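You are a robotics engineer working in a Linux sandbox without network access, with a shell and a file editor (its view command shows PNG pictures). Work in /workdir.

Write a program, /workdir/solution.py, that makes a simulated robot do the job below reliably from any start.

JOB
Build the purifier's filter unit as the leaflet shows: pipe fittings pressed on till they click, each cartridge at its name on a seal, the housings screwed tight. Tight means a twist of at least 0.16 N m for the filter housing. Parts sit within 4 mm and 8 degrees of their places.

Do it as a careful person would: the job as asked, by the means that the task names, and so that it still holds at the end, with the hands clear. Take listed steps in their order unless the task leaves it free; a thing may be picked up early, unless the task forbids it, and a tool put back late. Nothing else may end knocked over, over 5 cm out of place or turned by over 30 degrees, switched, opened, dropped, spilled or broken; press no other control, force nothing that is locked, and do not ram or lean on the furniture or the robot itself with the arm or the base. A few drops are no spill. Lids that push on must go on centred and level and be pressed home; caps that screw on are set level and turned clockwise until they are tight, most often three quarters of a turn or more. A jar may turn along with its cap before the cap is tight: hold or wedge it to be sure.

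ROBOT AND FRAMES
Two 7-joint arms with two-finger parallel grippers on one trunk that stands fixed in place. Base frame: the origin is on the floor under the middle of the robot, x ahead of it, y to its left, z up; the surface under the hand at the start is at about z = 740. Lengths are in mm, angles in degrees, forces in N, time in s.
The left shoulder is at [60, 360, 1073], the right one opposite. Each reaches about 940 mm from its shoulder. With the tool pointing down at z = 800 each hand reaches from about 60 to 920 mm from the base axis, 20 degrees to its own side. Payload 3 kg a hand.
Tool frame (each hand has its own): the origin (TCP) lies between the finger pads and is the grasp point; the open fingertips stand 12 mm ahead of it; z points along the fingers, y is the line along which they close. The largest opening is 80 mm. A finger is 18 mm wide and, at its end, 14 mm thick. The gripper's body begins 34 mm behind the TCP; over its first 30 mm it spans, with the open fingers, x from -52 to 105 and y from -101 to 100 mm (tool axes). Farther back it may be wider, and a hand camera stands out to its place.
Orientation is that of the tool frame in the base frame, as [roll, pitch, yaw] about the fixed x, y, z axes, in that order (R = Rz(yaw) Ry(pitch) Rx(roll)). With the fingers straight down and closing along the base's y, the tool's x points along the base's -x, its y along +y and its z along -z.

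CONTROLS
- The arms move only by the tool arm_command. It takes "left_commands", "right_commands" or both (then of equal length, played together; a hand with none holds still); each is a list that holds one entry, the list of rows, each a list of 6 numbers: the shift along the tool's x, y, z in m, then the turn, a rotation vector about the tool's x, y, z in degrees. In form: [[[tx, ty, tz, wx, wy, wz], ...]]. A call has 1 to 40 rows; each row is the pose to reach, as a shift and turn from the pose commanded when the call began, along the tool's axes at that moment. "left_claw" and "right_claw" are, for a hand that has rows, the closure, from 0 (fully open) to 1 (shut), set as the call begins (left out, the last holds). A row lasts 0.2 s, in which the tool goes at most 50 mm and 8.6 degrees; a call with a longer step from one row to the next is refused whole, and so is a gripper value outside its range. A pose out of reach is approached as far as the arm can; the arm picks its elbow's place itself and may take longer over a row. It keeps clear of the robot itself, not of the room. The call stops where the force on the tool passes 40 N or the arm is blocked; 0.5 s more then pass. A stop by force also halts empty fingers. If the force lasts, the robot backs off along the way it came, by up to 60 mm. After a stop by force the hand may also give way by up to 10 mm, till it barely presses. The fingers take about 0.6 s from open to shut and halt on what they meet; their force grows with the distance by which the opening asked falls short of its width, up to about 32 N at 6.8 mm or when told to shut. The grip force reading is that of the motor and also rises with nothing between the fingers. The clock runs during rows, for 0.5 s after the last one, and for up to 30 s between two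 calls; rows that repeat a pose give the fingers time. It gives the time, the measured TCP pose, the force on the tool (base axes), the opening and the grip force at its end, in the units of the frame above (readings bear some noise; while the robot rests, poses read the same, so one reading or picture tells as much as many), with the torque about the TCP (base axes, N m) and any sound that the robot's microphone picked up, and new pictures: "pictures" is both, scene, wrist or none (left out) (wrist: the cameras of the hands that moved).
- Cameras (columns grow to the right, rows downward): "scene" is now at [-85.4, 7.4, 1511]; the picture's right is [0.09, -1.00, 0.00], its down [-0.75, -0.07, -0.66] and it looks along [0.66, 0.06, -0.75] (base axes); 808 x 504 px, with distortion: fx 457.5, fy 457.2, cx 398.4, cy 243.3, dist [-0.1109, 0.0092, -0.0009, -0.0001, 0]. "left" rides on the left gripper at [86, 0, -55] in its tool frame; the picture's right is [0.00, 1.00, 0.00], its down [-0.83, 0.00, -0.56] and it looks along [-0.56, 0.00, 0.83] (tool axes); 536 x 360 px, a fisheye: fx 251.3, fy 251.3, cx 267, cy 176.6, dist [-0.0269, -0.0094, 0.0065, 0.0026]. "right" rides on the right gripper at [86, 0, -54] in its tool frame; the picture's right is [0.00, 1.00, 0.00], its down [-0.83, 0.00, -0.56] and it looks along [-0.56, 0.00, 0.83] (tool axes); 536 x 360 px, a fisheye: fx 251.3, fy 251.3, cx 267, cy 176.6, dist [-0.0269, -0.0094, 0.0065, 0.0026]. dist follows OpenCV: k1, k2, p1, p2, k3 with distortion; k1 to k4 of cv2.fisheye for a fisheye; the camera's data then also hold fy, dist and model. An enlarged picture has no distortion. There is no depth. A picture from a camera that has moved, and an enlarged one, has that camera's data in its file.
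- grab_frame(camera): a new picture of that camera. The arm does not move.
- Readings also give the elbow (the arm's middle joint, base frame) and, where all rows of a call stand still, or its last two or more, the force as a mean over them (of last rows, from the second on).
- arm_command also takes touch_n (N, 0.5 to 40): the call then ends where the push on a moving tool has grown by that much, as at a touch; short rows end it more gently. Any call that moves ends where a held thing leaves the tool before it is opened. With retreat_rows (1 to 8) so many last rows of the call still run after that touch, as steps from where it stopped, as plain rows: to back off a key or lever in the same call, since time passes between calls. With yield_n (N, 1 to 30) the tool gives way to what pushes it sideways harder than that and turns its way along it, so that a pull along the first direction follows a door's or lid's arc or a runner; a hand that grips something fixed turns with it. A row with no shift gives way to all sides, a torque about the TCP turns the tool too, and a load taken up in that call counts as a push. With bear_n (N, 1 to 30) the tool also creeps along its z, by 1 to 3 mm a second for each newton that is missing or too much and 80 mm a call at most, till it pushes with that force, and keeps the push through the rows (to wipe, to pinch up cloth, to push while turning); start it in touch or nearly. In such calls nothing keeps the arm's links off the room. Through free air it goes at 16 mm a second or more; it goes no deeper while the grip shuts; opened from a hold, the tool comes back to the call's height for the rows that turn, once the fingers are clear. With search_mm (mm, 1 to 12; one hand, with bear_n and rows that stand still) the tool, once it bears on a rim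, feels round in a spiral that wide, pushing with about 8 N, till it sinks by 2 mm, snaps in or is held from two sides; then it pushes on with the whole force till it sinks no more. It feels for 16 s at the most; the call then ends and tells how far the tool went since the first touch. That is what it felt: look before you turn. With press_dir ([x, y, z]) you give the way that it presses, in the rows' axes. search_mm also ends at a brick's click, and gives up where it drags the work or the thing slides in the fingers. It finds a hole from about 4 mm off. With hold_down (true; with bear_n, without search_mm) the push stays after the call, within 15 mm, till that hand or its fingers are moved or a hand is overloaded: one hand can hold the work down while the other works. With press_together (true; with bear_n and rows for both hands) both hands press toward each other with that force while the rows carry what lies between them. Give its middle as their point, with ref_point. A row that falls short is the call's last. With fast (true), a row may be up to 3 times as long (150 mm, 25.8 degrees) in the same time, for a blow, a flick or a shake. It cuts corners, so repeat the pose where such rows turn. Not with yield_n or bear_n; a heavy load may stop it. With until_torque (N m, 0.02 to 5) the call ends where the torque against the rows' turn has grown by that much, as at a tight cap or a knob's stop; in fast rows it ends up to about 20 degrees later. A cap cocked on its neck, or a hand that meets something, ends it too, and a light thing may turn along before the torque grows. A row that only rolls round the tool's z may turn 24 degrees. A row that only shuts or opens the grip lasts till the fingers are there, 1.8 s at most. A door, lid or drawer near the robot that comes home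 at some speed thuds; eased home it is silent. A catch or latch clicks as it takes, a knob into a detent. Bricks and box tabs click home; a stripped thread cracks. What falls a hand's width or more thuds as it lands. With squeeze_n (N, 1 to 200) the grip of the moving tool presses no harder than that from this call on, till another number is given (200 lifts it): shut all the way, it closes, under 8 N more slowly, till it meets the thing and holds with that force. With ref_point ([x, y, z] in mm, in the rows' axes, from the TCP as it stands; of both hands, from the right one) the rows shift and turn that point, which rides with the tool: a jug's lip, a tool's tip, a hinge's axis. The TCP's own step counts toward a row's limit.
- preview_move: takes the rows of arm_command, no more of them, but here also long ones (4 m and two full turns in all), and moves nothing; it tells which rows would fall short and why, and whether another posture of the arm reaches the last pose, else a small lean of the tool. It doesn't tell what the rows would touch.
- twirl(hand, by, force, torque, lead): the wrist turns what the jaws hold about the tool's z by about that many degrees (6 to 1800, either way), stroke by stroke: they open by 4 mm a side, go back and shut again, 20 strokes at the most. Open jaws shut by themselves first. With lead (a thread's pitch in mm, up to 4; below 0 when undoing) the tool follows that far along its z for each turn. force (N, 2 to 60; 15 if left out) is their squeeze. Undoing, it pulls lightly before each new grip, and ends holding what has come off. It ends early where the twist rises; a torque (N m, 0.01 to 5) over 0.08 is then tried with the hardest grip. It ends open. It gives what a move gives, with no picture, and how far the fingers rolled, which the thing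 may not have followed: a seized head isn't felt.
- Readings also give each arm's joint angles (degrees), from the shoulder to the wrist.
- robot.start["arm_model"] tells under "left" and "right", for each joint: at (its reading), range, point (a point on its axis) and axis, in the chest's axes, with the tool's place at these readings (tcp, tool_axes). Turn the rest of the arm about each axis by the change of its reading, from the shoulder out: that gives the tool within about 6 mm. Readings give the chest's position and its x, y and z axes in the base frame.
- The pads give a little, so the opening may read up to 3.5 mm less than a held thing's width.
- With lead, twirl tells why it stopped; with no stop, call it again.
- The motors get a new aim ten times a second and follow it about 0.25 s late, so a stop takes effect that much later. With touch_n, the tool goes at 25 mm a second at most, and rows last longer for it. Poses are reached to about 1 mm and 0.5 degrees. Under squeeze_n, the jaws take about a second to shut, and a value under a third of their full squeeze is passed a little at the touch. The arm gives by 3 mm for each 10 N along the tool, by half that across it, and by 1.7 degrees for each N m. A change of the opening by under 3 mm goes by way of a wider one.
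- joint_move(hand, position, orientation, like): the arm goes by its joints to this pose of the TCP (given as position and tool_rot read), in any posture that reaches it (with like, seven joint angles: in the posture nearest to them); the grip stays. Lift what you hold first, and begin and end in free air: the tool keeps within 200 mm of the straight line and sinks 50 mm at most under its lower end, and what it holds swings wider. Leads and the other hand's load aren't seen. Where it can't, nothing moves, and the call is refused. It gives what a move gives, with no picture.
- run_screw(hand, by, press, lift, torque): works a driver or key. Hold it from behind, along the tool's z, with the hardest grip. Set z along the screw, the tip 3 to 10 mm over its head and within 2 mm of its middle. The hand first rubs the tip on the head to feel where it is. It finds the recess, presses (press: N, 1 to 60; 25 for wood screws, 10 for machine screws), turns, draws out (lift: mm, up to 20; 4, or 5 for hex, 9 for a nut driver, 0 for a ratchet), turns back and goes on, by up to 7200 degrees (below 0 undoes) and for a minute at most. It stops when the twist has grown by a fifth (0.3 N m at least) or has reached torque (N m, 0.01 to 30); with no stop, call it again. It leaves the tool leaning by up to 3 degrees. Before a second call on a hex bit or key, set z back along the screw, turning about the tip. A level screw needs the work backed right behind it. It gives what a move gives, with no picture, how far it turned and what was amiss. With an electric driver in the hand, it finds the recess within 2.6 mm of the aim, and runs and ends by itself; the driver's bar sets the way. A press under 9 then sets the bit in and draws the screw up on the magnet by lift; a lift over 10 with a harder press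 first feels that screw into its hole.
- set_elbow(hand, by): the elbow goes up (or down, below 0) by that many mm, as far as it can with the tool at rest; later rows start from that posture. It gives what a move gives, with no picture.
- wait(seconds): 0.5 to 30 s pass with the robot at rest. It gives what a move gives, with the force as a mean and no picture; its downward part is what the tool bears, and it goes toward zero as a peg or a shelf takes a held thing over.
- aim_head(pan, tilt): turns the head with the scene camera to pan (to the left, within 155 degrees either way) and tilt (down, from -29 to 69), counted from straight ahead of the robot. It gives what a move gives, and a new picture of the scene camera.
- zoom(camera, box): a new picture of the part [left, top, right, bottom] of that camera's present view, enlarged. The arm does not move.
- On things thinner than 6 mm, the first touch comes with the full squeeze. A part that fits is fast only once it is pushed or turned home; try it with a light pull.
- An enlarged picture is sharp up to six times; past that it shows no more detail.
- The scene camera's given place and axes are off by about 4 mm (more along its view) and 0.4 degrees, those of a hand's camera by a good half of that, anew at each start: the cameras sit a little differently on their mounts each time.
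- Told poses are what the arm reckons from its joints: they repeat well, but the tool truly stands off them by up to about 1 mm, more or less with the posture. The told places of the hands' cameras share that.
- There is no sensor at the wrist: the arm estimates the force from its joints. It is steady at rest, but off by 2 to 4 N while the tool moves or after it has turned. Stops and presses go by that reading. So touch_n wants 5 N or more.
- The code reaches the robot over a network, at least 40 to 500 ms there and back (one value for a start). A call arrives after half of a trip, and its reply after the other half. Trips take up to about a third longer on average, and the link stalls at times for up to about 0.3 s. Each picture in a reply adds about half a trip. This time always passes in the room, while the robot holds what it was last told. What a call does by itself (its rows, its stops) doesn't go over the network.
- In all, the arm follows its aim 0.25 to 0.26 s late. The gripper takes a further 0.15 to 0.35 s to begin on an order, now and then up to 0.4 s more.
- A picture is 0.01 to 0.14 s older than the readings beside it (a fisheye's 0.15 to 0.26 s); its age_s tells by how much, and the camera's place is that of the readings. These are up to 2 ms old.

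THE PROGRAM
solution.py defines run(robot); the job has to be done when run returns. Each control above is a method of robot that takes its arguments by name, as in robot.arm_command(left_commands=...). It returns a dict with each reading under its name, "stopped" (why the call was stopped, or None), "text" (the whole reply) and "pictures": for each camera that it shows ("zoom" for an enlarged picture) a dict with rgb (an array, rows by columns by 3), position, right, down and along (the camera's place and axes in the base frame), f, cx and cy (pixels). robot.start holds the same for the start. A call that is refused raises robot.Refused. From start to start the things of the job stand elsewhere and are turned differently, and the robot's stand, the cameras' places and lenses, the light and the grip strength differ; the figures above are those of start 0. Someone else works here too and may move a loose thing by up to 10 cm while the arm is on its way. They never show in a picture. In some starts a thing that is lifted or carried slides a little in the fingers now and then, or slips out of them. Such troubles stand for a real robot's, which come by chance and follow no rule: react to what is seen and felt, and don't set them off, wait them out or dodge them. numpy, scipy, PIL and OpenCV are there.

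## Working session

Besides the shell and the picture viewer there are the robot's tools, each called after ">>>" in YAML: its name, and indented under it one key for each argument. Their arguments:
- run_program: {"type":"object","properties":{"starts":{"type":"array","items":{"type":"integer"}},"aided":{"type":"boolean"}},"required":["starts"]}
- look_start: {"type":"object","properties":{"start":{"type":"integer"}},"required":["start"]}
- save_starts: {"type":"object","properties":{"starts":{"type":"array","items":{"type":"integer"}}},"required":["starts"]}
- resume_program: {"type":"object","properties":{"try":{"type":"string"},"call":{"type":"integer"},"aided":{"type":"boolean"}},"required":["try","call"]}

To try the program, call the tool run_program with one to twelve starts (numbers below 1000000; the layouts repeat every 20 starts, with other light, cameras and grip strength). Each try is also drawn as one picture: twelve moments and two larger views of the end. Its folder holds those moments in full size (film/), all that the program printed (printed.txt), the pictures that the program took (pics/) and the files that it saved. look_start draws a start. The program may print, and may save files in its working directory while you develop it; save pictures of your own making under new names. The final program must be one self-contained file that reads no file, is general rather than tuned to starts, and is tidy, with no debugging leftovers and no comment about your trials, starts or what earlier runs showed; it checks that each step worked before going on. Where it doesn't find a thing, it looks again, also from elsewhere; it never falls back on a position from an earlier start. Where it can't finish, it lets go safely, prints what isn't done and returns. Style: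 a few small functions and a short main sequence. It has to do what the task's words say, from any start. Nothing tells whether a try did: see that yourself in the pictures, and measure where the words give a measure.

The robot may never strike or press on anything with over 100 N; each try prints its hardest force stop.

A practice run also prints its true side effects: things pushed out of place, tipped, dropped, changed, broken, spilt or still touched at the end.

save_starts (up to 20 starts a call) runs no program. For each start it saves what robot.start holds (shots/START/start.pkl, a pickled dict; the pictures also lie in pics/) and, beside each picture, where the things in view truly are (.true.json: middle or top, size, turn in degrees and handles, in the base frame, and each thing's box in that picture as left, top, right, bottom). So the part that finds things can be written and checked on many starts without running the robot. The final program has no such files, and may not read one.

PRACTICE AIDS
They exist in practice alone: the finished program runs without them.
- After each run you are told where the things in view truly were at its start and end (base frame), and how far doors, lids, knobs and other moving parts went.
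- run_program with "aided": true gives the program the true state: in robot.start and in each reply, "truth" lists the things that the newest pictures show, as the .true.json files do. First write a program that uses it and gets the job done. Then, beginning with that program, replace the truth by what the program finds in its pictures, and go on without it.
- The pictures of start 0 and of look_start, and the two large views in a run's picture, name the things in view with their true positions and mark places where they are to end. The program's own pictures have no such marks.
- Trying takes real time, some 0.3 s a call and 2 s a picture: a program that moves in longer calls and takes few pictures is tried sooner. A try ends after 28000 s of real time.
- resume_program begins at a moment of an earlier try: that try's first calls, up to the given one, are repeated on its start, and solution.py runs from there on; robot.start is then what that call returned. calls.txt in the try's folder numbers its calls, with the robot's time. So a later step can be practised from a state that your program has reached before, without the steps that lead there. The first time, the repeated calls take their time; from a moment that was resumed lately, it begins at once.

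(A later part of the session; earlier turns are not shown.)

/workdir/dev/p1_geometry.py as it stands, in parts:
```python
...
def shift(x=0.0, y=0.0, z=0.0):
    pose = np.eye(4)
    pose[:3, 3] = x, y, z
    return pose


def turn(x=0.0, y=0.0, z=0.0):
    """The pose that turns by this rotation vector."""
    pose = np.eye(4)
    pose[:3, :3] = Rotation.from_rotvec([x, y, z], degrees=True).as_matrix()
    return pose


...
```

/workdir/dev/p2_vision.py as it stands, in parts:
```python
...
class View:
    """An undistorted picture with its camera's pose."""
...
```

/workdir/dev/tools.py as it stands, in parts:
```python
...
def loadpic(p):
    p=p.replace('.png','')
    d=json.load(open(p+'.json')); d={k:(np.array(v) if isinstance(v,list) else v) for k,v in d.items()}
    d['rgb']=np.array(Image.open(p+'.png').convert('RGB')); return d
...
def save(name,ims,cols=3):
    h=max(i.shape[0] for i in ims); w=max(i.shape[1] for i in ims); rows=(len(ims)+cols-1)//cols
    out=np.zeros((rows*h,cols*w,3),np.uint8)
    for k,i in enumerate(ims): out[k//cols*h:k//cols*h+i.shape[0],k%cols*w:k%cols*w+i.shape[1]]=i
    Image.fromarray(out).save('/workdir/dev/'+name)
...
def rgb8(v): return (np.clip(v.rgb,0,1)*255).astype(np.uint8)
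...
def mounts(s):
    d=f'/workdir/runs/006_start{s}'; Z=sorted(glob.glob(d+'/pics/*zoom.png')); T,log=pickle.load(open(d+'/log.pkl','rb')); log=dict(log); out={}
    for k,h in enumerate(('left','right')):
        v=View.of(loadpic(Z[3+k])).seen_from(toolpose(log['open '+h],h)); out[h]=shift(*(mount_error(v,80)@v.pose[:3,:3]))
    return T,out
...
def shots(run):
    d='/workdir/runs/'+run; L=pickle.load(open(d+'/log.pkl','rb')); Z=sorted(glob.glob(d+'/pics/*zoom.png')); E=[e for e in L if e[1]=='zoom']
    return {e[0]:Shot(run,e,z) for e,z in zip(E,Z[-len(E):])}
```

```bash
cd /workdir/dev; cat p4_world.py p5_arm.py p6_planning.py
```

```text
# ---------------------------------------------------------------- what stands where

@dataclass(eq=False)
class Part:
    """A part with its pose; once it is fitted, also with its seat in the base's frame."""
    kind: Kind
    pose: np.ndarray
    seat: np.ndarray = None


def overlap(shape, pose, other, place):
    """How deep the first shape reaches into the other; below zero if they stand apart."""
    points = apply(inverse(place) @ pose, shape.skin)
    near = np.all((points > other.low - 30) & (points < other.high + 30), 1)
    return other.depth(points[near]).max(initial=-30.0)


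class World:
    """The base, the leaflet and the parts as they were last seen, and the table around them."""

    def __init__(self):
        self.base, self.leaflet, self.parts, self.carried = None, None, [], None
        self.spots = table_grid((650, 0), 700, 10)
        self.clear = np.ones(len(self.spots), bool)

    def loose(self, kind=None):
        return [part for part in self.parts if part.seat is None and kind in (None, part.kind)]

    def things(self, *but):
        fixed = [(BASE, self.base), (LEAFLET, self.leaflet)]
        return [thing for thing in fixed if thing[1] is not None] + [
            (part.kind.shape, part.pose) for part in self.parts if part not in but]

    def missing(self):
        known = [part.kind for part in self.parts] + [self.carried]
        return [kind for kind in KINDS if known.count(kind) < len(kind.seats)]

    def move_base(self, pose):
        self.base = pose
        for part in self.parts:
            if part.seat is not None:
                part.pose = pose @ part.seat

    def fit_base(self, view, screens, pose, reach, pivot=None):
        """Takes the base to be near this pose if the view bears that out."""
        screens = screens + [(part.kind.shape, part.pose if part.seat is None else pose @ part.seat)
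                             for part in self.parts]
        pose = raised(pose, TABLE)
        if reach > 5:
            pose = best_shift(view, BASE, 'white', pose, reach, screens)
            pose = fit([(view, BASE)], pose, ON_TABLE, 6, screens=screens)[0]
        pose, support = fit([(view, BASE)], pose, [2, 2, 0.7, 0, 0, 1], 2.5, pivot, screens)
        if support > 0.6:
            self.move_base(pose)
        return support > 0.6

    def find_base(self, view, screens=()):
        if self.base is not None and self.fit_base(view, list(screens), self.base, 20):
            return True
        return any(self.fit_base(view, list(screens), pose, 8) for pose in guess_base(view))

    def map_table(self, view):
        """Marks the stretch of table around the base that bears nothing but the known things."""
        side = int(len(self.spots) ** 0.5)
        bare = view.shows('wood', self.spots[:, None])[:, 0] > 0.5
        covered = view.holds(view.project(self.spots)) & ~unhidden(view, self.spots, self.things())
        known = ndimage.binary_dilation(covered.reshape(side, side)) | bare.reshape(side, side)
        patches = ndimage.label(ndimage.binary_opening(known, iterations=2))[0]
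        self.clear = patches.ravel() == patches.ravel()[self.cell(self.base[None, :3, 3])]

    def cell(self, points):
        side = int(len(self.spots) ** 0.5)
        cells = np.clip(np.round((points - self.spots[0])[:, :2] / 10), 0, side - 1).astype(int)
        return cells @ [side, 1]

    def discover(self, view, screens):
        """Adds those of the missing parts that this view shows."""
        spots = table_grid(self.base[:3, 3], 520, 2.5)
        spots = spots[self.clear[self.cell(spots)] & view.holds(view.project(spots + [0, 0, 20]), -40)]
        spots = spots[BASE.depth(apply(inverse(self.base), spots + [0, 0, 10])) < -8]
        for enough in (0.66, 0.58) if len(spots) else ():
            known = self.things() + screens
            found = [(score, Part(kind, pose)) for kind in self.missing()
                     for score, pose in find_parts(view, kind, spots, known, len(kind.seats) + 3)]
            for score, part in sorted(found, key=lambda entry: -entry[0]):
                shape, pose = part.kind.shape, part.pose
                if (score > enough and part.kind in self.missing()
                        and in_sight(view, shape, pose, self.things() + screens) > 0.4
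                        and max(overlap(shape, pose, *thing) for thing in self.things()) < 1):
                    self.parts.append(part)

    def review(self, view, screens):
        """Corrects the loose parts that this view must show, and forgets those that it doesn't."""
        for part in self.loose():
            others = self.things(part) + screens
            if in_sight(view, part.kind.shape, part.pose, others) > 0.7:
                spots = table_grid(part.pose[:3, 3], 15, 2.5)
                found = find_parts(view, part.kind, spots, others, 1)
                found.append(refine(view, part.kind, part.pose, others))
                score, part.pose = max(found, key=lambda entry: entry[0])
                if score < 0.45:
                    self.parts.remove(part)
        if self.missing():
            self.discover(view, screens)


# ---------------------------------------------------------------- the arms

class Setback(Exception):
    """A step did not work out; the work goes on after a new look."""


def rows_from(start, poses):
    """The poses as command rows, each turn counted on from the one before."""
    rows, last = [], np.zeros(3)
    for step in (inverse(start) @ pose for pose in poses):
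        short = rotvec(step)
        long = short * (1 - 360 / max(np.linalg.norm(short), 1e-6))
        last = min(short, long, key=lambda way: np.linalg.norm(way - last))
        rows.append([*(step[:3, 3] / 1000), *last])
    return np.round(rows, 6).tolist()


class Arm:
    def __init__(self, robot, side):
        self.robot, self.side, self.reply = robot, side, robot.start
        self.outward = 1 if side == 'left' else -1
        self.shoulder = np.array([60, 360 * self.outward, 1073])
        self.home = shift(330, 600 * self.outward, 1050) @ pointing_down()
        self.camera, self.load, self.heard = Camera(robot, side), None, ''
        self.eye = inverse(self.pose) @ camera_pose(self.camera.lens)

    @property
    def pose(self):
        pose = shift(*self.reply[self.side + '_position'])
        angles = self.reply[self.side + '_tool_rot']
        pose[:3, :3] = Rotation.from_euler('xyz', angles, degrees=True).as_matrix()
        return pose

    @property
    def gap(self):
        return self.reply[self.side + '_finger_gap']

    def screens(self):
        hand = [(finger_shape(round(self.gap)), self.pose), (PALM, self.pose)]
        return hand + ([(self.load.kind.shape, self.pose @ self.load.pose)] if self.load else [])

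    def wrist(self, pose):
        """Where the wrist stands for this tool pose."""
        axis = pose[:3, 2]
        point = pose[:3, 3] - 207 * axis
        out = np.cross(axis, np.cross(point - self.shoulder, axis))
        return point - 88 * out / np.linalg.norm(out)

    def stretch(self, pose):
        return np.linalg.norm(self.wrist(pose) - self.shoulder)

    def middle_yaw(self, pose):
        """The yaw that leaves the last joint in the middle of its range at this place."""
        return bearing(pose[:3, 3] - self.shoulder) - 45 * self.outward

    def twist(self, pose):
        return wrap(bearing(pose[:3, 1]) - 90 - self.middle_yaw(pose))

    def reaches(self, pose, spare=0):
        return 280 < self.stretch(pose) < 708 - spare and abs(self.twist(pose)) < 148

    def path(self, start, end, step, angle=7.5):
        """Evenly spaced poses up to the end, turning the way round that the wrist allows."""
        first, last = (self.middle_yaw(pose) + self.twist(pose) for pose in (start, end))
        lean = rotvec(inverse(turn(z=-first) @ start) @ turn(z=-last) @ end)
        way = end[:3, 3] - start[:3, 3]
        count = max(np.linalg.norm(way) / step, (abs(last - first) + np.linalg.norm(lean)) / angle)
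        poses = []
        for share in np.linspace(0, 1, int(count) + 2)[1:]:
            poses.append(turn(z=share * (last - first)) @ start @ turn(*(share * lean)))
            poses[-1][:3, 3] = start[:3, 3] + share * way
        return poses

    def can_follow(self, waypoints):
        """Asks the robot whether the arm could go through these poses."""
        poses = [pose for start, end in zip([self.pose] + waypoints, waypoints)
                 for pose in self.path(start, end, 500, 60)]
        reply = self.robot.preview_move(**{self.side + '_commands': [rows_from(self.pose, poses)]})
        return 'every row is in reach' in reply['text']

    def follow(self, poses, gap=None, **options):
        """Goes through the poses; returns why the arm stopped early, or None."""
        if gap is not None:
            options[self.side + '_claw'] = float(np.clip(1 - gap / 80, 0, 1))
        for first in range(0, len(poses), 24):
            rows = rows_from(self.pose, poses[first:first + 24])
            self.reply = self.robot.arm_command(**{self.side + '_commands': [rows]}, **options)
            self.heard += ' '.join(re.findall('heard:.*', self.reply['text']))
            if self.reply['stopped']:
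                break
        return self.reply['stopped']

    def go(self, *waypoints, step=45, **options):
        """Goes through the waypoints and makes sure that it got there."""
        for _ in range(2):
            poses = [pose for start, end in zip((self.pose,) + waypoints, waypoints)
                     for pose in self.path(start, end, step) + [end]]
            if self.follow(poses, **options):
                raise Setback(self.reply['stopped'])
            waypoints, miss = waypoints[-1:], inverse(self.pose) @ waypoints[-1]
            if np.linalg.norm(miss[:3, 3]) < 2 and np.linalg.norm(rotvec(miss)) < 1.5:
                return
        raise Setback('the arm fell short')

    def feel(self, goal, force=7):
        """Goes slowly toward the goal until it touches something; says whether it did."""
        return bool(self.follow(self.path(self.pose, goal, 5), touch_n=force))

    def press(self, force, rows=6, **options):
        """Pushes straight down with this force."""
        down = (-self.pose[2, :3]).tolist()
        return self.follow([self.pose] * rows, bear_n=force, press_dir=down, **options)

    def set_gap(self, gap):
        self.follow([self.pose], gap=gap)

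    def look(self, points):
        """An enlarged picture that holds these points."""
        lens, local = self.camera.lens, apply(inverse(self.pose @ self.eye), points)
        off = np.hypot(local[:, :1], local[:, 1:2]) + 1e-6
        pixels = lens['f'] * np.arctan2(off, local[:, 2:]) * local[:, :2] / off
        half = np.clip(np.ptp(pixels, axis=0).max() / 2 + 12, 45, 165)
        middle = (pixels.min(0) + pixels.max(0)) / 2 + (lens['cx'], lens['cy'])
        middle = np.clip(middle, half, np.array(lens['rgb'].shape[1::-1]) - half)
        return self.camera.take(np.r_[middle - half, middle + half])

    def calibrate(self):
        """Finds the camera's true place on the open hand; returns the wide view that it used."""
        view = self.look(apply(self.pose, block([10], [-62, 62], [-20, 90])))
        error = mount_error(view.seen_from(self.pose), 80)
        self.camera.error = shift(*(error @ self.eye[:3, :3]))
        return View(view.rgb, view.pose @ self.camera.error, view.focal, view.centre)


# ---------------------------------------------------------------- choosing grasps and ways

TILTS = (0, 15, -15, 30, -30, 42, -42)
FINGER_ROOM, MARGIN, BLOCKED = 12, 3, 100
FOREARM = Shape([lathe((-70, 40), (-35, 72), (35, 72), (70, 40))])


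@dataclass
class Stance:
    """A tool pose for gripping a part, with its cost and the loose parts that are in its way."""
    cost: float = np.inf
    tool: np.ndarray = None
    blockers: list = ()


@dataclass
class Plan:
    """How one arm takes a part to a goal: the grip is the tool's pose in the part's frame."""
    cost: float = np.inf
    arm: Arm = None
    part: Part = None
    grip: np.ndarray = None
    goal: np.ndarray = None
    blockers: list = ()


def grip_pose(kind, yaw, tilt):
    """The tool in the frame of the part that it grips, the fingertips clear of the part's ledge."""
    tips = 12 * np.cos(np.radians(tilt)) + 9 * np.sin(np.radians(abs(tilt)))
    return shift(z=max(kind.grip_height, kind.ledge + tips + 1.5)) @ pointing_down(yaw, tilt)


def hover_height(world, tool, hanging=12):
    """The height from which the hand, and what hangs so far below it, pass over every part."""
    tallest = max([TABLE + HOUSING.shape.top] + [p.pose[2, 3] + p.kind.shape.top for p in world.parts])
    return tallest + 18 + max(hanging, -(HAND.corners @ tool[2, :3]).min())


def room(arm, tool, gap, shape, pose):
    """How far a thing stays from the arm's fingers, hand and forearm."""
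    wrist = arm.wrist(tool)
    inward = (arm.shoulder - wrist) / arm.stretch(tool)
    limbs = [(finger_shape(gap), shift(z=MARGIN) @ tool), (HAND, tool)]
    limbs += [(FOREARM, shift(*(wrist + inward * along))) for along in (0, 90, 180)
              if wrist[2] < pose[2, 3] + shape.top + 90]
    return -max(overlap(shape, pose, *limb) for limb in limbs)


def rate(world, arm, part, pose, grip):
    """The stance that grips the part at this pose; it costs more near things and limits."""
    tool = pose @ grip
    if not (arm.reaches(tool) and arm.reaches(raised(tool, hover_height(world, tool, part.kind.grip_height)))):
        return Stance()
    gap = part.kind.grip_width + FINGER_ROOM
    hand = np.vstack([apply(tool, shape.skin[::4]) for shape in (finger_shape(gap), PALM)])
    if apply(tool, HAND.corners)[:, 2].min() < TABLE + 5:
        return Stance()
    strange = np.clip(1 - (hand[:, 2] - TABLE) / 150, 0, 1) @ ~world.clear[world.cell(hand)] / len(hand)
    cost = 400 * strange + 4 * (arm.twist(tool) / 100) ** 2 + 0.2 * max(0, arm.stretch(tool) - 660)
    fixed = world.things(part, *world.loose())
    rooms = [room(arm, tool, gap, *thing) for thing in fixed if apart(thing[1], tool) < 450]
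    if min(rooms, default=30) < MARGIN:
        return Stance()
    blockers = []
    for other in world.loose():
        if other is not part and apart(other.pose, tool) < 450:
            rooms.append(room(arm, tool, gap, other.kind.shape, other.pose))
            if rooms[-1] < MARGIN:
                blockers.append(other)
    cost += BLOCKED * len(blockers) + 1.5 * (18 - np.clip(min(rooms, default=30), MARGIN, 18))
    eye, core = (shift(z=25) @ tool @ arm.eye)[:3, 3], apply(pose, part.kind.shape.core[:20])
    hidden = [other.kind.shape.hides(apply(inverse(other.pose), eye), apply(inverse(other.pose), core))
              for other in world.parts if other not in [part] + blockers and 30 < apart(other.pose, pose) < 130]
    return Stance(cost + 50 * np.any(hidden + [core[:, 0] > np.inf], 0).mean(), tool, blockers)


def cheapest(options, default):
    return min(options, key=lambda option: option.cost, default=default)


def plan_move(world, arms, part, goals, tilts=TILTS):
    """The cheapest way for one arm to take the part to one of the goals."""
    kind, plans = part.kind, []
    for tilt in tilts:
        if cheapest(plans, Plan()).cost < abs(tilt):
            break
        grips = [grip_pose(kind, yaw, tilt) for yaw in range(0, 360, 180 if kind.period else 15)]
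        if overlap(kind.shape, np.eye(4), HAND, grips[0]) > -MARGIN:
            continue
        for arm in arms:
            picks = [(rate(world, arm, part, part.pose, grip), grip) for grip in grips]
            picks = [(pick, grip) for pick, grip in picks if pick.cost < np.inf]
            for pick, grip in sorted(picks, key=lambda entry: entry[0].cost)[:2 if kind.period else 1]:
                ends = [goal @ turn(z=yaw) for goal in goals for yaw in range(0, 360, kind.period or 15)]
                place = cheapest((rate(world, arm, part, end, grip) for end in ends), Stance())
                if place.cost < np.inf:
                    cost = pick.cost + place.cost + abs(tilt) + 0.03 * apart(pick.tool, place.tool)
                    plans.append(Plan(cost, arm, part, grip, place.tool @ inverse(grip),
                                      pick.blockers + place.blockers))
    return sorted(plans, key=lambda plan: plan.cost)


def free_spots(world, arms, part, avoid=()):
    """A few poses on bare table that both arms reach, as far as can be from all other things."""
    side = int(len(world.spots) ** 0.5)
    space = 10 * ndimage.distance_transform_edt(world.clear.reshape(side, side)).ravel()
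    taken = [(apply(pose, shape.skin), shape.top) for shape, pose in world.things(part) + list(avoid)]
    for points, top in taken:
        away = cKDTree(points[:, :2]).query(world.spots[:, :2])[0]
        space = np.minimum(space, away + (25 if top < 40 else 0))
    far = np.max([np.hypot(*(world.spots - arm.shoulder)[:, :2].T) for arm in arms], 0)
    merit = np.minimum(space, 140) - 0.5 * np.maximum(far - 690, 0)
    merit[(space < part.kind.shape.high[0] + 42) | (world.spots[:, 0] < 320)] = -np.inf
    poses = []
    while len(poses) < 3 and merit.max() > -np.inf:
        best = world.spots[merit.argmax()]
        poses.append(shift(*best))
        merit[np.linalg.norm(world.spots - best, axis=1) < 90] = -np.inf
    yaws = range(0, part.kind.period or 1, 45)
    return [pose @ turn(z=yaw) for pose in poses for yaw in yaws]


def route(world, arm, goal):
    """Waypoints up, across and down to over the goal, higher up if the leaflet is in the way."""
    hanging = arm.load.kind.grip_height + 5 if arm.load else 12
    goal = raised(goal, max(goal[2, 3], hover_height(world, goal, hanging)))
    lowest = max(goal[2, 3], hover_height(world, arm.pose, hanging))
    for height in np.arange(lowest, 1200, 40):
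        ends = [raised(arm.pose, max(height, arm.pose[2, 3])), raised(goal, height)]
        poses = arm.path(*ends, 30, 15) if world.leaflet is not None else []
        rooms = [room(arm, pose, 80, LEAFLET, world.leaflet) for pose in poses[:-1]]
        rooms += [-overlap(arm.load.kind.shape, pose @ arm.load.pose, LEAFLET, world.leaflet)
                  for pose in poses if arm.load]
        if min(rooms, default=30) > 8:
            break
    return ends + [goal]
```

```bash
cd /workdir/dev; cat p7_work.py; cat hook.py
```

```text
# ---------------------------------------------------------------- looking around

def around(pose, radius):
    return apply(shift(*pose[:3, 3]), ring(radius, count=8))


def corners(shape, pose):
    return apply(pose, shape.corners)


class Bench:
    """The arms and the head camera, and what is known of the table."""

    def __init__(self, robot):
        self.robot, self.world, self.head = robot, World(), Camera(robot, 'scene')
        self.arms = [Arm(robot, side) for side in ('left', 'right')]

    def park(self, arms):
        for arm in arms:
            if np.linalg.norm(arm.pose[:3, 3] - arm.home[:3, 3]) > 10:
                arm.go(*route(self.world, arm, arm.home), gap=None if arm.load else 80)

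    def travel(self, arm, goal, gap=None):
        self.park(other for other in self.arms if other is not arm)
        arm.go(*route(self.world, arm, goal), gap=gap)

    def overview(self):
        """The head camera's picture of the table around the base, with the arms out of the way."""
        self.park(self.arms)
        lens, middle = self.head.lens, self.world.base[1, 3]
        view = View(lens['rgb'], camera_pose(lens), lens['f'], (lens['cx'], lens['cy']))
        pixels = view.project(np.array([[x, middle + y, z] for y in (-390, 390)
                                        for x, z in ((300, TABLE), (960, TABLE + 130))]))
        return self.head.take(np.r_[pixels.min(0), pixels.max(0)])

    def first_survey(self):
        """Finds the base and the leaflet, and puts the three cameras in agreement."""
        world = self.world
        self.park(self.arms)
        middle = np.outer([0.27, 0.73], self.head.lens['rgb'].shape[1::-1]).ravel()
        for pan in (0, 25, -25):
            self.robot.aim_head(pan=pan, tilt=46)
            if world.find_base(self.head.take(middle)):
                break
        else:
            raise Setback('the base is not in sight')
        self.head.lens = self.robot.aim_head(pan=bearing(world.base[:, 3]), tilt=50)['pictures']['scene']
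        for arm in self.arms:
            self.travel(arm, shift(-150, 60 * arm.outward, 250) @ shift(*world.base[:3, 3]) @ pointing_down())
            world.find_base(arm.calibrate(), arm.screens())
        base, view = world.base, self.overview()
        world.find_base(view)
        self.head.error = shift(*((base - world.base)[:3, 3] @ view.pose[:3, :3]))
        view = View(view.rgb, view.pose @ self.head.error, view.focal, view.centre)
        world.base, world.leaflet = base, find_leaflet(view, base)
        world.discover(view, [])
        world.map_table(view)

    def best_viewpoint(self, unseen):
        """The arm and pose whose camera would show most of these table spots, and which those are."""
        world, options = self.world, []
        for arm, x, y, yaw in product(self.arms, (-250, -120, 0, 100), range(-300, 301, 100), range(0, 360, 90)):
            tool = shift(x, y, 250) @ shift(*world.base[:3, 3]) @ pointing_down(yaw)
            if arm.reaches(tool) and room(arm, tool, 80, LEAFLET, world.leaflet) > 15:
                view = View(np.empty((400, 400)), tool @ arm.eye, 300, (200, 200))
                screens = world.things() + [(finger_shape(80), tool), (PALM, tool)]
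                shown = unhidden(view, unseen.reshape(-1, 3), screens).reshape(len(unseen), -1).all(1)
                options.append((arm, tool, shown))
        return max(options, key=lambda option: option[2].sum())

    def find_all(self):
        """Looks for the missing parts with the head camera, then with the hands where it can't see."""
        world = self.world
        if not world.missing():
            return
        view = self.overview()
        world.find_base(view)
        world.review(view, [])
        spots = table_grid(world.base[:3, 3], 400, 25)
        spots = spots[world.clear[world.cell(spots)]]
        spots = spots[np.all([shape.depth(apply(inverse(pose), spots + [0, 0, 8])) < -15
                              for shape, pose in world.things()], 0)]
        spots = spots[:, None] + ring(12, 8, count=4)
        unseen = spots[~unhidden(view, spots.reshape(-1, 3), world.things()).reshape(-1, 4).all(1)]
        for _ in range(10):
            if not world.missing():
                return
            arm, tool, shown = self.best_viewpoint(unseen)
            if shown.any():
                self.travel(arm, tool, gap=80)
                world.review(arm.look(unseen[shown].reshape(-1, 3)), arm.screens())
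            unseen = unseen[~shown] if shown.any() and not shown.all() else spots
        if world.missing():
            raise Setback('not found: ' + ', '.join(kind.name for kind in world.missing()))


# ---------------------------------------------------------------- handling parts

def choose_plan(bench, parts, goals, tilts=TILTS):
    """The cheapest plan for any of the parts that the robot says it can follow, or None."""
    plans = [plan for part in parts for plan in plan_move(bench.world, bench.arms, part, goals(part), tilts)]
    for plan in sorted(plans, key=lambda plan: plan.cost)[:6]:
        if plan.grip[2, 2] < -0.999:
            return plan
        bench.park(arm for arm in bench.arms if arm is not plan.arm)
        ends = [plan.part.pose @ plan.grip, plan.goal @ plan.grip]
        height = hover_height(bench.world, ends[0], plan.part.kind.grip_height + 5)
        if plan.arm.can_follow([pose for end in ends
                                for pose in (raised(end, height), end, raised(end, height))]):
            return plan
    return None


def close_in(bench, plan):
    """Comes down around the part, looking twice on the way, and grips it."""
    world, arm, part, kind = bench.world, plan.arm, plan.part, plan.part.kind
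    bench.travel(arm, part.pose @ plan.grip, gap=kind.grip_width + FINGER_ROOM)
    for radius, above in ((130, 25), (40, 0)):
        view = arm.look(np.vstack([around(part.pose, radius), corners(kind.shape, part.pose)]))
        if kind is BOSS and not world.find_base(view, arm.screens()):
            raise Setback('the base is gone')
        world.review(view, arm.screens())
        stance = rate(world, arm, part, part.pose, plan.grip)
        if part not in world.parts or stance.cost == np.inf or stance.blockers:
            raise Setback('things stand otherwise than planned')
        arm.go(raised(stance.tool, arm.pose[2, 3]), step=15)
        if arm.feel(shift(z=above) @ stance.tool, 8) and arm.pose[2, 3] > stance.tool[2, 3] + 3:
            raise Setback('the hand met something')
    arm.set_gap(0)
    if not -4 < arm.gap - kind.grip_width < 2.5:
        raise Setback('the fingers missed the part')


def pick_up(bench, plan):
    close_in(bench, plan)
    bench.world.parts.remove(plan.part)
    bench.world.carried, plan.arm.load = plan.part.kind, Part(plan.part.kind, inverse(plan.grip))
    plan.arm.go(shift(z=20) @ plan.arm.pose, step=10)


def measure_load(arm, view):
    """Finds how the part sits between the fingers."""
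    kind = arm.load.kind
    if abs(arm.gap - kind.grip_width) > 4:
        raise Setback('the part has slipped out')
    screens = [(finger_shape(round(arm.gap)), np.eye(4)), (PALM, np.eye(4))]
    spread = [1, 0.5, 2, 0.5, 1, 3 if kind.period else 0]
    arm.load.pose, support = fit([(view.seen_from(arm.pose), kind.shape)], arm.load.pose, spread,
                                 3, np.zeros(3), screens)
    return support


def line_up(bench, arm, goal, above, on_base):
    """Brings the held part to so far over its goal, which may be given in the base's frame.

    Returns the tool pose at which the part would be at the goal.
    """
    world, shape = bench.world, arm.load.kind.shape

    def place():
        return world.base @ goal if on_base else goal

    bench.travel(arm, place() @ inverse(arm.load.pose))
    for radius in (120, 55):
        view = arm.look(np.vstack([around(place(), radius), corners(shape, arm.pose @ arm.load.pose)]))
        measure_load(arm, view)
        if on_base and not (world.fit_base(view, arm.screens(), world.base, 3, place()[:3, 3])
                            or world.find_base(view, arm.screens())):
            raise Setback('the base is not where it was')
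        world.review(view, arm.screens())
        stance = rate(world, arm, arm.load, place(), inverse(arm.load.pose))
        if stance.cost == np.inf or stance.blockers:
            raise Setback('the way down is blocked')
        arm.go(raised(stance.tool, arm.pose[2, 3]), step=15)
        if radius > 100 and arm.feel(shift(z=above) @ stance.tool, 8):
            raise Setback('the part met something')
    return stance.tool


def let_go(bench, arm, seat=None):
    """Opens the fingers and lifts them off; returns the part as it now stands."""
    world, kind = bench.world, arm.load.kind
    part = Part(kind, standing(arm.pose @ arm.load.pose) if seat is None else world.base @ seat, seat)
    arm.set_gap(kind.grip_width + FINGER_ROOM)
    arm.load = world.carried = None
    world.parts.append(part)
    arm.go(shift(z=30) @ arm.pose, step=15)
    return part


def standing(pose):
    return shift(pose[0, 3], pose[1, 3], TABLE) @ turn(z=bearing(pose[:, 0]))


def put_down(bench, arm, spot):
    tool = line_up(bench, arm, spot, 12, on_base=False)
    arm.feel(shift(z=-2) @ tool, 5)
    part = let_go(bench, arm)
    bench.world.review(arm.look(np.vstack([around(part.pose, 45), corners(part.kind.shape, part.pose)])),
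                       arm.screens())


def clear_plan(bench, parts, goals, tilts=TILTS, avoid=(), depth=0):
    """A plan with nothing in its way; first sets aside the loose parts that hinder it."""
    for _ in range(5):
        plan = choose_plan(bench, parts, goals, tilts)
        if plan is None or not plan.blockers:
            return plan
        if depth > 2:
            break
        hands = [(HAND, pose @ plan.grip) for pose in (plan.part.pose, plan.goal)]
        set_aside(bench, plan.blockers[0], list(avoid) + hands, depth + 1)
    raise Setback('the way cannot be cleared')


def set_aside(bench, part, avoid=(), depth=0):
    """Takes a loose part to a free spot that both arms reach."""
    plan = clear_plan(bench, [part], lambda _: free_spots(bench.world, bench.arms, part, avoid),
                      avoid=avoid, depth=depth)
    if plan is None:
        raise Setback(f'the {part.kind.name} cannot be moved')
    pick_up(bench, plan)
    put_down(bench, plan.arm, plan.goal)


def recover(bench):
    """Frees the hands after a setback: what one still holds is set down on the table."""
    for arm in bench.arms:
        if arm.load and abs(arm.gap - arm.load.kind.grip_width) < 4:
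            load, grip = arm.load, inverse(arm.load.pose)
            spots = [spot @ turn(z=yaw) for spot in free_spots(bench.world, bench.arms, load)
                     for yaw in range(0, 360, load.kind.period or 30)]
            put_down(bench, arm, min(spots, key=lambda spot: rate(bench.world, arm, load, spot, grip).cost))
        elif arm.pose[2, 3] < hover_height(bench.world, arm.pose) - 5:
            arm.load = bench.world.carried = None
            arm.set_gap(min(80, round(arm.gap) + FINGER_ROOM))
            arm.go(raised(arm.pose, hover_height(bench.world, arm.pose)), step=15)
        elif arm.load:
            arm.load = bench.world.carried = None


# ---------------------------------------------------------------- the steps of the job

def pull_needed(bench):
    """How far the base must come toward the robot for a hand to stand over each of its posts."""
    for pull in range(0, 150, 5):
        tools = [raised(shift(-pull) @ bench.world.base @ seat @ pointing_down(), 1030)
                 for seat in HOUSING.seats]
        if all(min(arm.stretch(tool) for arm in bench.arms) < 705 for tool in tools):
            break
    return pull


def fetch_base(bench):
    """Slides the base nearer by one of its bosses if its posts are out of reach."""
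    world, pull = bench.world, pull_needed(bench)
    if not pull:
        return
    slide = shift(-pull - 8)
    way = [(BASE, shift(-along) @ world.base) for along in np.linspace(0, pull + 8, 4)]
    for part in world.loose():
        if max(overlap(part.kind.shape, part.pose, *thing) for thing in way[1:]) > -15:
            set_aside(bench, part, way)
    seats = [shift(x, POST_ROW) @ turn(z=yaw) for x in POSTS[1:3] for yaw in (0, 45, 90, 135)]
    bosses = [Part(BOSS, world.base @ seat, seat) for seat in seats]
    plan = clear_plan(bench, bosses, lambda boss: [slide @ boss.pose], avoid=way)
    if plan is None:
        raise Setback('the base is out of reach')
    world.parts.append(plan.part)
    try:
        close_in(bench, plan)
    finally:
        world.parts.remove(plan.part)
    plan.arm.feel(slide @ plan.arm.pose, 25)
    world.move_base(plan.arm.pose @ inverse(plan.part.seat @ plan.grip))
    plan.arm.set_gap(BOSS.grip_width + FINGER_ROOM)
    bench.travel(plan.arm, plan.arm.pose)
    world.base = standing(world.base)
    world.find_base(plan.arm.look(corners(BASE, world.base)), plan.arm.screens())
    if pull_needed(bench):
        raise Setback('the base did not come near enough')


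def push_on(arm, tool, force, slack):
    """Presses the held part down its pin or post, feeling for the hole if it stays too high."""
    arm.feel(shift(z=-1) @ tool, 6)
    arm.press(force)
    if arm.pose[2, 3] - tool[2, 3] > slack:
        arm.press(force, search_mm=4)
    if arm.pose[2, 3] - tool[2, 3] > slack:
        raise Setback('the part does not go on')


def screw_tight(arm, tool):
    """Turns the held housing clockwise, stroke by stroke, until it resists twice running."""
    resisted = False
    for _ in range(12):
        start = arm.pose
        angles = np.linspace(0, arm.twist(start) + 140, 14)[1:]
        stopped = arm.follow([start @ turn(z=angle) for angle in angles], bear_n=6, until_torque=0.3)
        if stopped and resisted and arm.twist(start) - arm.twist(arm.pose) < 30:
            return
        resisted = bool(stopped)
        place = shift(*arm.pose[:2, 3], max(arm.pose[2, 3], tool[2, 3]) + 0.5)
        arm.follow([place @ pointing_down(bearing(arm.pose[:, 1]) - 90)], gap=HOUSING.grip_width + 10)
        if arm.twist(arm.pose) < -60 or not stopped:
            start = arm.pose
            angles = np.linspace(0, arm.twist(start) - 140, 14)[1:]
            if arm.follow([start @ turn(z=angle) for angle in angles]):
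                raise Setback('the hand met something while turning back')
        arm.set_gap(0)
    raise Setback('the housing does not get tight')


def install(bench, kind, seat):
    """Brings a part of this kind to its seat and fastens it there."""
    world, tilts = bench.world, TILTS[:1] if kind is HOUSING else TILTS
    plan = clear_plan(bench, world.loose(kind), lambda _: [world.base @ seat], tilts)
    if plan is None:
        set_aside(bench, min(world.loose(kind), key=lambda part: apart(part.pose, world.base @ seat)))
        plan = clear_plan(bench, world.loose(kind), lambda _: [world.base @ seat], tilts)
    if plan is None:
        raise Setback('no grasp leads to the seat')
    arm, goal = plan.arm, inverse(world.base) @ plan.goal
    pick_up(bench, plan)
    entry = (POST_TOP if kind is SEAL or kind in CARTRIDGES else BOSS_TOP) - seat[2, 3]
    tool = line_up(bench, arm, goal, entry + 7, on_base=True)
    arm.heard = ''
    if kind is HOUSING:
        push_on(arm, tool, 6, 10)
        screw_tight(arm, tool)
    else:
        push_on(arm, tool, 20 if kind in FITTINGS else 8, 3)
    if kind in FITTINGS and 'snap' not in arm.heard:
        raise Setback('no click was heard')
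    part = let_go(bench, arm, goal)
    check_seat(bench, arm, part)


def check_seat(bench, arm, part):
    world, shape = bench.world, part.kind.shape
    view = arm.look(np.vstack([around(part.pose, 50), corners(shape, part.pose)]))
    world.fit_base(view, arm.screens(), world.base, 3, part.pose[:3, 3])
    screens = world.things(part) + arm.screens()
    pose, support = fit([(view, shape)], part.pose, [0.5, 0.5, 4, 0, 0, 6 if part.kind.period else 0], 4, screens=screens)
    miss = inverse(part.pose) @ pose
    print('   seat', part.kind.name, miss[:3, 3].round(1), rotvec(miss).round(1), round(support, 2))


def persist(bench, step, *arguments):
    """Does a step, and again after each setback, a few times at most."""
    for _ in range(7):
        try:
            recover(bench)
            bench.find_all()
            return step(bench, *arguments)
        except Setback as setback:
            print('setback:', setback)
    raise Setback('too many setbacks')


def run(robot):
    bench = Bench(robot)
    to_do = [(kind, seat) for kind in KINDS for seat in kind.seats]
    try:
        bench.first_survey()
        persist(bench, fetch_base)
        while to_do:
            persist(bench, install, *to_do[0])
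            print('fitted:', to_do.pop(0)[0].name)
    except Setback as setback:
        print(f'stopped ({setback}); not fitted:', ', '.join(kind.name for kind, _ in to_do))
    recover(bench)
    bench.park(bench.arms)


# ---- development hook (not part of the final program)
import pickle, time, traceback
LOG=[]; NOTES=[]
np.set_printoptions(precision=2,suppress=True,linewidth=200)
class Spy:
    def __init__(s,r): s._r=r; s.start=r.start; s.Refused=r.Refused; s.n=0; s.truth=r.start.get('truth',[]); s.t=0; s.bench=None
    def __getattr__(s,name):
        def call(**kw):
            b=s.bench; state=None
            if name=='zoom' and b:
                w=b.world; state=dict(base=w.base,leaflet=w.leaflet,parts=[(p.kind.name,p.pose,p.seat) for p in w.parts],arms={a.side:(a.pose,a.gap,a.load and (a.load.kind.name,a.load.pose),a.camera.error,a.camera.gain) for a in b.arms},head=(b.head.error,b.head.gain),where=[f.name for f in traceback.extract_stack()][-6:-2])
            r=getattr(s._r,name)(**kw); s.n+=1; s.t=r.get('t',s.t)
            if 'truth' in r and r.get('pictures'): s.truth=r['truth']
            LOG.append((s.n,name,kw,{k:v for k,v in r.items() if k!='pictures'},state))
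            if name=='arm_command' and (r['stopped'] or 'heard' in r['text']):
                h='left' if 'left_commands' in kw else 'right'
                say('  call',{k:v for k,v in kw.items() if 'commands' not in k and k!='press_dir'},r[h+'_position'],r[h+'_wrist_force'],r[h+'_finger_gap'],(r['stopped'] or '')[:75],re.findall('heard:.*',r['text']))
            return r
        return call
def say(*a): print('[%d %.0fs]'%(SPY.n,SPY.t),*a)
def true_near(name,pose):
    c=[t for t in SPY.truth if name.split()[0] in t['name']]
    return min(c,key=lambda t:np.hypot(*(pose[:2,3]-t['centre'][:2]))) if c else None
def wrapfn(name,after=None,before=None):
    f=globals()[name]
    def g(*a,**k):
        if before: before(*a,**k)
        r=f(*a,**k)
        if after: after(r,*a,**k)
        return r
    globals()[name]=g
def b_close(bench,plan): say('PICK',plan.part.kind.name,plan.arm.side,plan.part.pose[:2,3].round(),'->',plan.goal[:3,3].round(),'cost %.0f tilt %.0f yaw %.0f->%.0f'%(plan.cost,np.degrees(np.arcsin(-plan.grip[2,0])),bearing((plan.part.pose@plan.grip)[:,1])-90,bearing((plan.goal@plan.grip)[:,1])-90))
def a_close(r,bench,plan):
    t=true_near(plan.part.kind.name,plan.part.pose); say('  gripped gap',plan.arm.gap,t and ('err',(plan.part.pose[:2,3]-t['centre'][:2]).round(1)))
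def a_load(r,arm,view):
    P=arm.pose@arm.load.pose; t=true_near(arm.load.kind.name,P); c=apply(P,[0,0,arm.load.kind.shape.top/2])
    say('  load',arm.load.pose[:3,3],'tilt %.1f sup %.2f'%(np.degrees(np.arccos(min(1,P[2,2]))),r),t and ('err',(c-t['centre']).round(1),'true tilt',t['tilt']))
def a_line(r,bench,arm,*a,**k):
    t=true_near('base',bench.world.base); B=bench.world.base
    say('  lined up',r[:3,3],t and ('base err',(B[:3,3]-[*t['centre'][:2],740]).round(1),round(wrap(bearing(B[:,0])-t['yaw']),1)))
def a_push(r,arm,tool,*a): say('  pushed',(arm.pose-tool)[:3,3],arm.heard)
wrapfn('close_in',a_close,b_close); wrapfn('measure_load',a_load); wrapfn('line_up',a_line); wrapfn('push_on',a_push)
_run=run; _init=Bench.__init__
def init(s,robot): _init(s,robot); robot.bench=s
Bench.__init__=init
def run(robot):
    global SPY
    SPY=Spy(robot); t=time.time()
    try: _run(SPY)
    except Done: pass
    finally:
        pickle.dump(LOG,open('log.pkl','wb')); say('end; real',round(time.time()-t),'cpu',round(time.process_time()))
class Done(Exception): pass
LIMIT=__LIMIT__
def b_inst(bench,kind,seat):
    if len(bench.world.parts)-len(bench.world.loose())>=LIMIT: raise Done
wrapfn('install',None,b_inst)
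```

```bash
cd /workdir/dev; cat tools.py all.py v.py t13.py sub.py; ls ../runs ../shots
```

```text
import json, pickle, glob, sys, time
from PIL import Image
def loadpic(p):
    p=p.replace('.png','')
    d=json.load(open(p+'.json')); d={k:(np.array(v) if isinstance(v,list) else v) for k,v in d.items()}
    d['rgb']=np.array(Image.open(p+'.png').convert('RGB')); return d
def draw(view,items,zoom=1,img=None):
    im=np.clip(view.rgb*255,0,255).astype(np.uint8) if img is None else img
    if img is None: im=cv2.resize(im,None,fx=zoom,fy=zoom,interpolation=cv2.INTER_CUBIC)
    for it in items:
        shape,pose=it[:2]
        pts,n=outline(view,shape,pose,1.0)
        for u,v in (view.project(pts)+0.5)*zoom-0.5:
            cv2.circle(im,(int(round(u)),int(round(v))),int(view.scale(pts[0])>3),(0,255,255),-1)
        if len(it)>2 and len(pts):
            u,v=view.project(pts).mean(0)*zoom; cv2.putText(im,it[2],(int(u)+10,int(v)),0,0.4,(255,255,0),1)
    return im
def save(name,ims,cols=3):
    h=max(i.shape[0] for i in ims); w=max(i.shape[1] for i in ims); rows=(len(ims)+cols-1)//cols
    out=np.zeros((rows*h,cols*w,3),np.uint8)
    for k,i in enumerate(ims): out[k//cols*h:k//cols*h+i.shape[0],k%cols*w:k%cols*w+i.shape[1]]=i
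    Image.fromarray(out).save('/workdir/dev/'+name)
def toolpose(r,h):
    P=shift(*r[h+'_position']); P[:3,:3]=Rotation.from_euler('xyz',r[h+'_tool_rot'],degrees=True).as_matrix(); return P
np.set_printoptions(precision=2,suppress=True,linewidth=150)
def classes(v):
    m=v.colours; col={'red':(255,0,0),'orange':(255,160,0),'blue':(0,80,255),'green':(0,255,0),'black':(160,0,200),'white':(255,255,255),'wood':(70,50,30)}
    return np.clip(sum(m[k][...,None]*np.array(c) for k,c in col.items()),0,255).astype(np.uint8)
def rgb8(v): return (np.clip(v.rgb,0,1)*255).astype(np.uint8)
def survey_views(d):
    Z=sorted(glob.glob(d+'/pics/*zoom.png')); T,log=pickle.load(open(d+'/log.pkl','rb')); log=dict(log)
    V=[(View.of(loadpic(Z[0])),[])]
    for k,h in enumerate(('left','right')):
        tp=toolpose(log['open '+h],h); v=View.of(loadpic(Z[3+k])); e=mount_error(v.seen_from(tp),80)
        v.pose[:3,3]+=tp[:3,:3]@e; V.append((v,[(finger_shape(80),tp),(PALM,tp)]))
    return T,V
def mounts(s):
    d=f'/workdir/runs/006_start{s}'; Z=sorted(glob.glob(d+'/pics/*zoom.png')); T,log=pickle.load(open(d+'/log.pkl','rb')); log=dict(log); out={}
    for k,h in enumerate(('left','right')):
        v=View.of(loadpic(Z[3+k])).seen_from(toolpose(log['open '+h],h)); out[h]=shift(*(mount_error(v,80)@v.pose[:3,:3]))
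    return T,out
def crop(v,items,P,size=400,half=40):
    c=v.project(P); h=half*v.scale(P); k=size/2/h
    M=np.array([[k,0,size/2-k*c[0]],[0,k,size/2-k*c[1]]]); w=View(cv2.warpAffine(v.rgb,M,(size,size),flags=cv2.INTER_CUBIC),v.pose,v.focal*k,M@np.r_[v.centre,1])
    return draw(w,items)
K={k.name.split()[0]:k for k in KINDS}

def wgain(picture):
    rgb = picture['rgb'].astype(np.float32) / 255
    hue, saturation, value = cv2.split(cv2.cvtColor(cv2.blur(rgb, (5, 5)), cv2.COLOR_RGB2HSV))
    wood = (abs(hue - 31) < 13) & (abs(saturation - 0.5) < 0.19) & (value > 0.15)
    return WOOD / np.median(rgb[wood], 0) if wood.any() else np.float32(1)
View.of=staticmethod(lambda p,e=np.eye(4),gain=None: View(p['rgb'].astype(np.float32)/255*(wgain(p) if gain is None else gain),camera_pose(p)@e,p['f'],(p['cx'],p['cy'])))
KN={k.name:k for k in KINDS+[BOSS]}
class Shot:
    def __init__(s,run,entry,path):
        s.n,_,s.kw,s.reply,st=entry; s.path=path; s.st=st; s.cam=s.kw['camera']; s.truth=s.reply.get('truth',[]); s.where=st['where']
        w=s.world=World(); w.base,w.leaflet=st['base'],st['leaflet']; w.parts=[Part(KN[k],p,seat) for k,p,seat in st['parts']]
        s.screens=[]; s.load=None
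        if s.cam=='scene': s.err,s.gain=st['head']
        else:
            s.tool,s.gap,ld,s.err,s.gain=st['arms'][s.cam]; s.hand=[(finger_shape(round(s.gap)),s.tool),(PALM,s.tool)]; s.screens=list(s.hand)
            if ld: s.load=Part(KN[ld[0]],ld[1]); s.screens.append((s.load.kind.shape,s.tool@ld[1])); w.carried=s.load.kind
    @cached_property
    def view(s): return View.of(loadpic(s.path),s.err,s.gain)
    def true(s,name,near=None):
        c=[t for t in s.truth if name.split()[0] in t['name']]
        if not c: return None
        t=c[0] if near is None else min(c,key=lambda t:np.hypot(*(near[:2,3]-t['centre'][:2])))
        return shift(*t['centre'][:2],t['foot_top_z'][0])@turn(z=t['yaw'])
    def show(s,items=None,size=536):
        im=rgb8(s.view).copy()
        for sh,P in (items if items is not None else s.world.things()+s.screens[2:]):
            others=[t for t in s.world.things()+s.screens if t[0] is not sh or apart(t[1],P)>12]
            for u,v in s.view.project(outline(s.view,sh,P,1.5,others)[0]): cv2.circle(im,(round(u),round(v)),0,(0,255,255),-1); im[min(round(v)+1,len(im)-1),round(u)%im.shape[1]]=(0,255,255)
        cv2.putText(im,str(s.n),(5,20),0,.7,(255,255,0),2); return im
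def shots(run):
    d='/workdir/runs/'+run; L=pickle.load(open(d+'/log.pkl','rb')); Z=sorted(glob.glob(d+'/pics/*zoom.png')); E=[e for e in L if e[1]=='zoom']
    return {e[0]:Shot(run,e,z) for e,z in zip(E,Z[-len(E):])}
import sys; sys.path.insert(0,'/workdir')
import glob
for f in sorted(glob.glob('/workdir/dev/p[1-9]_*.py'))+['/workdir/dev/tools.py']: exec(compile(open(f).read(),f,'exec'))
exec(open('/workdir/dev/all.py').read())
S=shots(sys.argv[1])
if len(sys.argv)<3: print([(n,s.cam[0],[w for w in s.where if w not in('g','look','take','call')][-1]) for n,s in S.items()])
else: save('a.png',[S[int(n)].show() for n in sys.argv[2:]],3)
exec(open('/workdir/dev/all.py').read())
T,M=mounts(0); S=shots('010_start0'); B=shift(683,13,740)@turn(z=-90)
V=[S[n].view for n in (23,26,110,133,117)]+[View.of(loadpic(f'runs/003_start0/pics/{n}_zoom'),M['left']) for n in ('004','006','008','011')]+[View.of(loadpic(f'runs/005_start0/pics/{n}_zoom'),M['left']) for n in ('021','088')]
ims=[]
for v in V[:4]+V[5:]:
    w=v.seen_from(B); vv,uu=np.meshgrid(np.arange(70,-70,-.4),np.arange(-165,165,.4),indexing='ij')
    im=rgb8(View(sample(w.rgb,w.project(np.dstack([uu,vv,uu*0+28]))),np.eye(4),1,(0,0))).copy()
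    for u in PINS: cv2.circle(im,(round((u+165)*2.5),round((70+44)*2.5)),24,(0,255,255),1)
    for u in POSTS: cv2.rectangle(im,(round((u-31+165)*2.5),round((70+11)*2.5)),(round((u+31+165)*2.5),round((70+29)*2.5)),(0,255,255),1)
    cv2.rectangle(im,(25,25),(800,325),(0,255,255),1); ims.append(im)
save('a.png',ims[:8],2)
def sub(f,*pairs):
    f='/workdir/dev/'+f; s=open(f).read()
    for a,b in pairs:
        assert a in s,(f,a)
        s=s.replace(a,b)
    open(f,'w').write(s)
def cut(f,a,b,new):
    f='/workdir/dev/'+f; s=open(f).read(); i=s.index(a); j=s.index(b,i) if b else len(s)
    open(f,'w').write(s[:i]+new+s[j:])
../runs:
002_start0
003_start0
004_start0
005_start0
006_start0
006_start1
006_start10
006_start12
006_start13
006_start14
006_start16
006_start17
006_start18
006_start3
006_start5
006_start9
007_start0
007_start1
007_start18
007_start9
008_start1
009_start0
010_start0

../shots:
0
1
10
11
12
13
14
15
16
17
18
19
2
3
4
5
6
7
8
9
```

```bash
cd /workdir; cat > dev/t14.py <<'EOF'
exec(open('/workdir/dev/all.py').read())
T,M=mounts(0); S=shots('010_start0'); B=shift(683,13,740)@turn(z=-90)
print([(n,s.cam[0],[w for w in s.where if w not in('g','look','take','call')][-1]) for n,s in S.items()])
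ims=[]
for n in (110,133,117,23,26): ims.append(rgb8(S[n].view))
for r,n in (('003','004'),('003','006'),('003','008'),('003','011')): ims.append(rgb8(View.of(loadpic(f'runs/{r}_start0/pics/{n}_zoom'))))
print([i.shape for i in ims])
save('a.png',[cv2.resize(i,(530,530*i.shape[0]//i.shape[1])) for i in ims],3)
EOF
python3 dev/t14.py
```

```text
[(4, 's', 'first_survey'), (7, 'l', 'calibrate'), (10, 'r', 'calibrate'), (12, 's', 'overview'), (14, 'r', 'close_in'), (17, 'r', 'close_in'), (23, 'r', 'line_up'), (26, 'r', 'line_up'), (32, 'r', 'line_up'), (36, 'r', 'line_up'), (41, 'r', 'put_down'), (43, 'r', 'close_in'), (46, 'r', 'close_in'), (52, 'r', 'line_up'), (55, 'r', 'line_up'), (62, 'r', 'line_up'), (66, 'r', 'line_up'), (71, 'r', 'put_down'), (73, 'r', 'close_in'), (76, 'r', 'close_in'), (82, 'r', 'line_up'), (85, 'r', 'line_up'), (87, 'r', 'line_up'), (91, 'r', 'line_up'), (96, 'r', 'put_down'), (98, 'r', 'close_in'), (101, 'r', 'close_in'), (107, 'r', 'line_up'), (110, 'r', 'line_up'), (117, 'r', 'check_seat'), (121, 'r', 'close_in'), (124, 'r', 'close_in'), (130, 'r', 'line_up'), (133, 'r', 'line_up'), (135, 'r', 'line_up'), (139, 'r', 'line_up'), (144, 'r', 'put_down'), (148, 'l', 'close_in'), (151, 's', 'overview'), (153, 'r', 'close_in'), (155, 's', 'overview'), (157, 'r', 'close_in'), (159, 's', 'overview'), (162, 'r', 'close_in'), (164, 's', 'overview'), (166, 'r', 'close_in'), (168, 's', 'overview'), (170, 'r', 'close_in')]
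[(536, 536, 3), (536, 536, 3), (536, 536, 3), (536, 536, 3), (536, 536, 3), (536, 536, 3), (536, 536, 3), (536, 536, 3), (536, 536, 3)]
```

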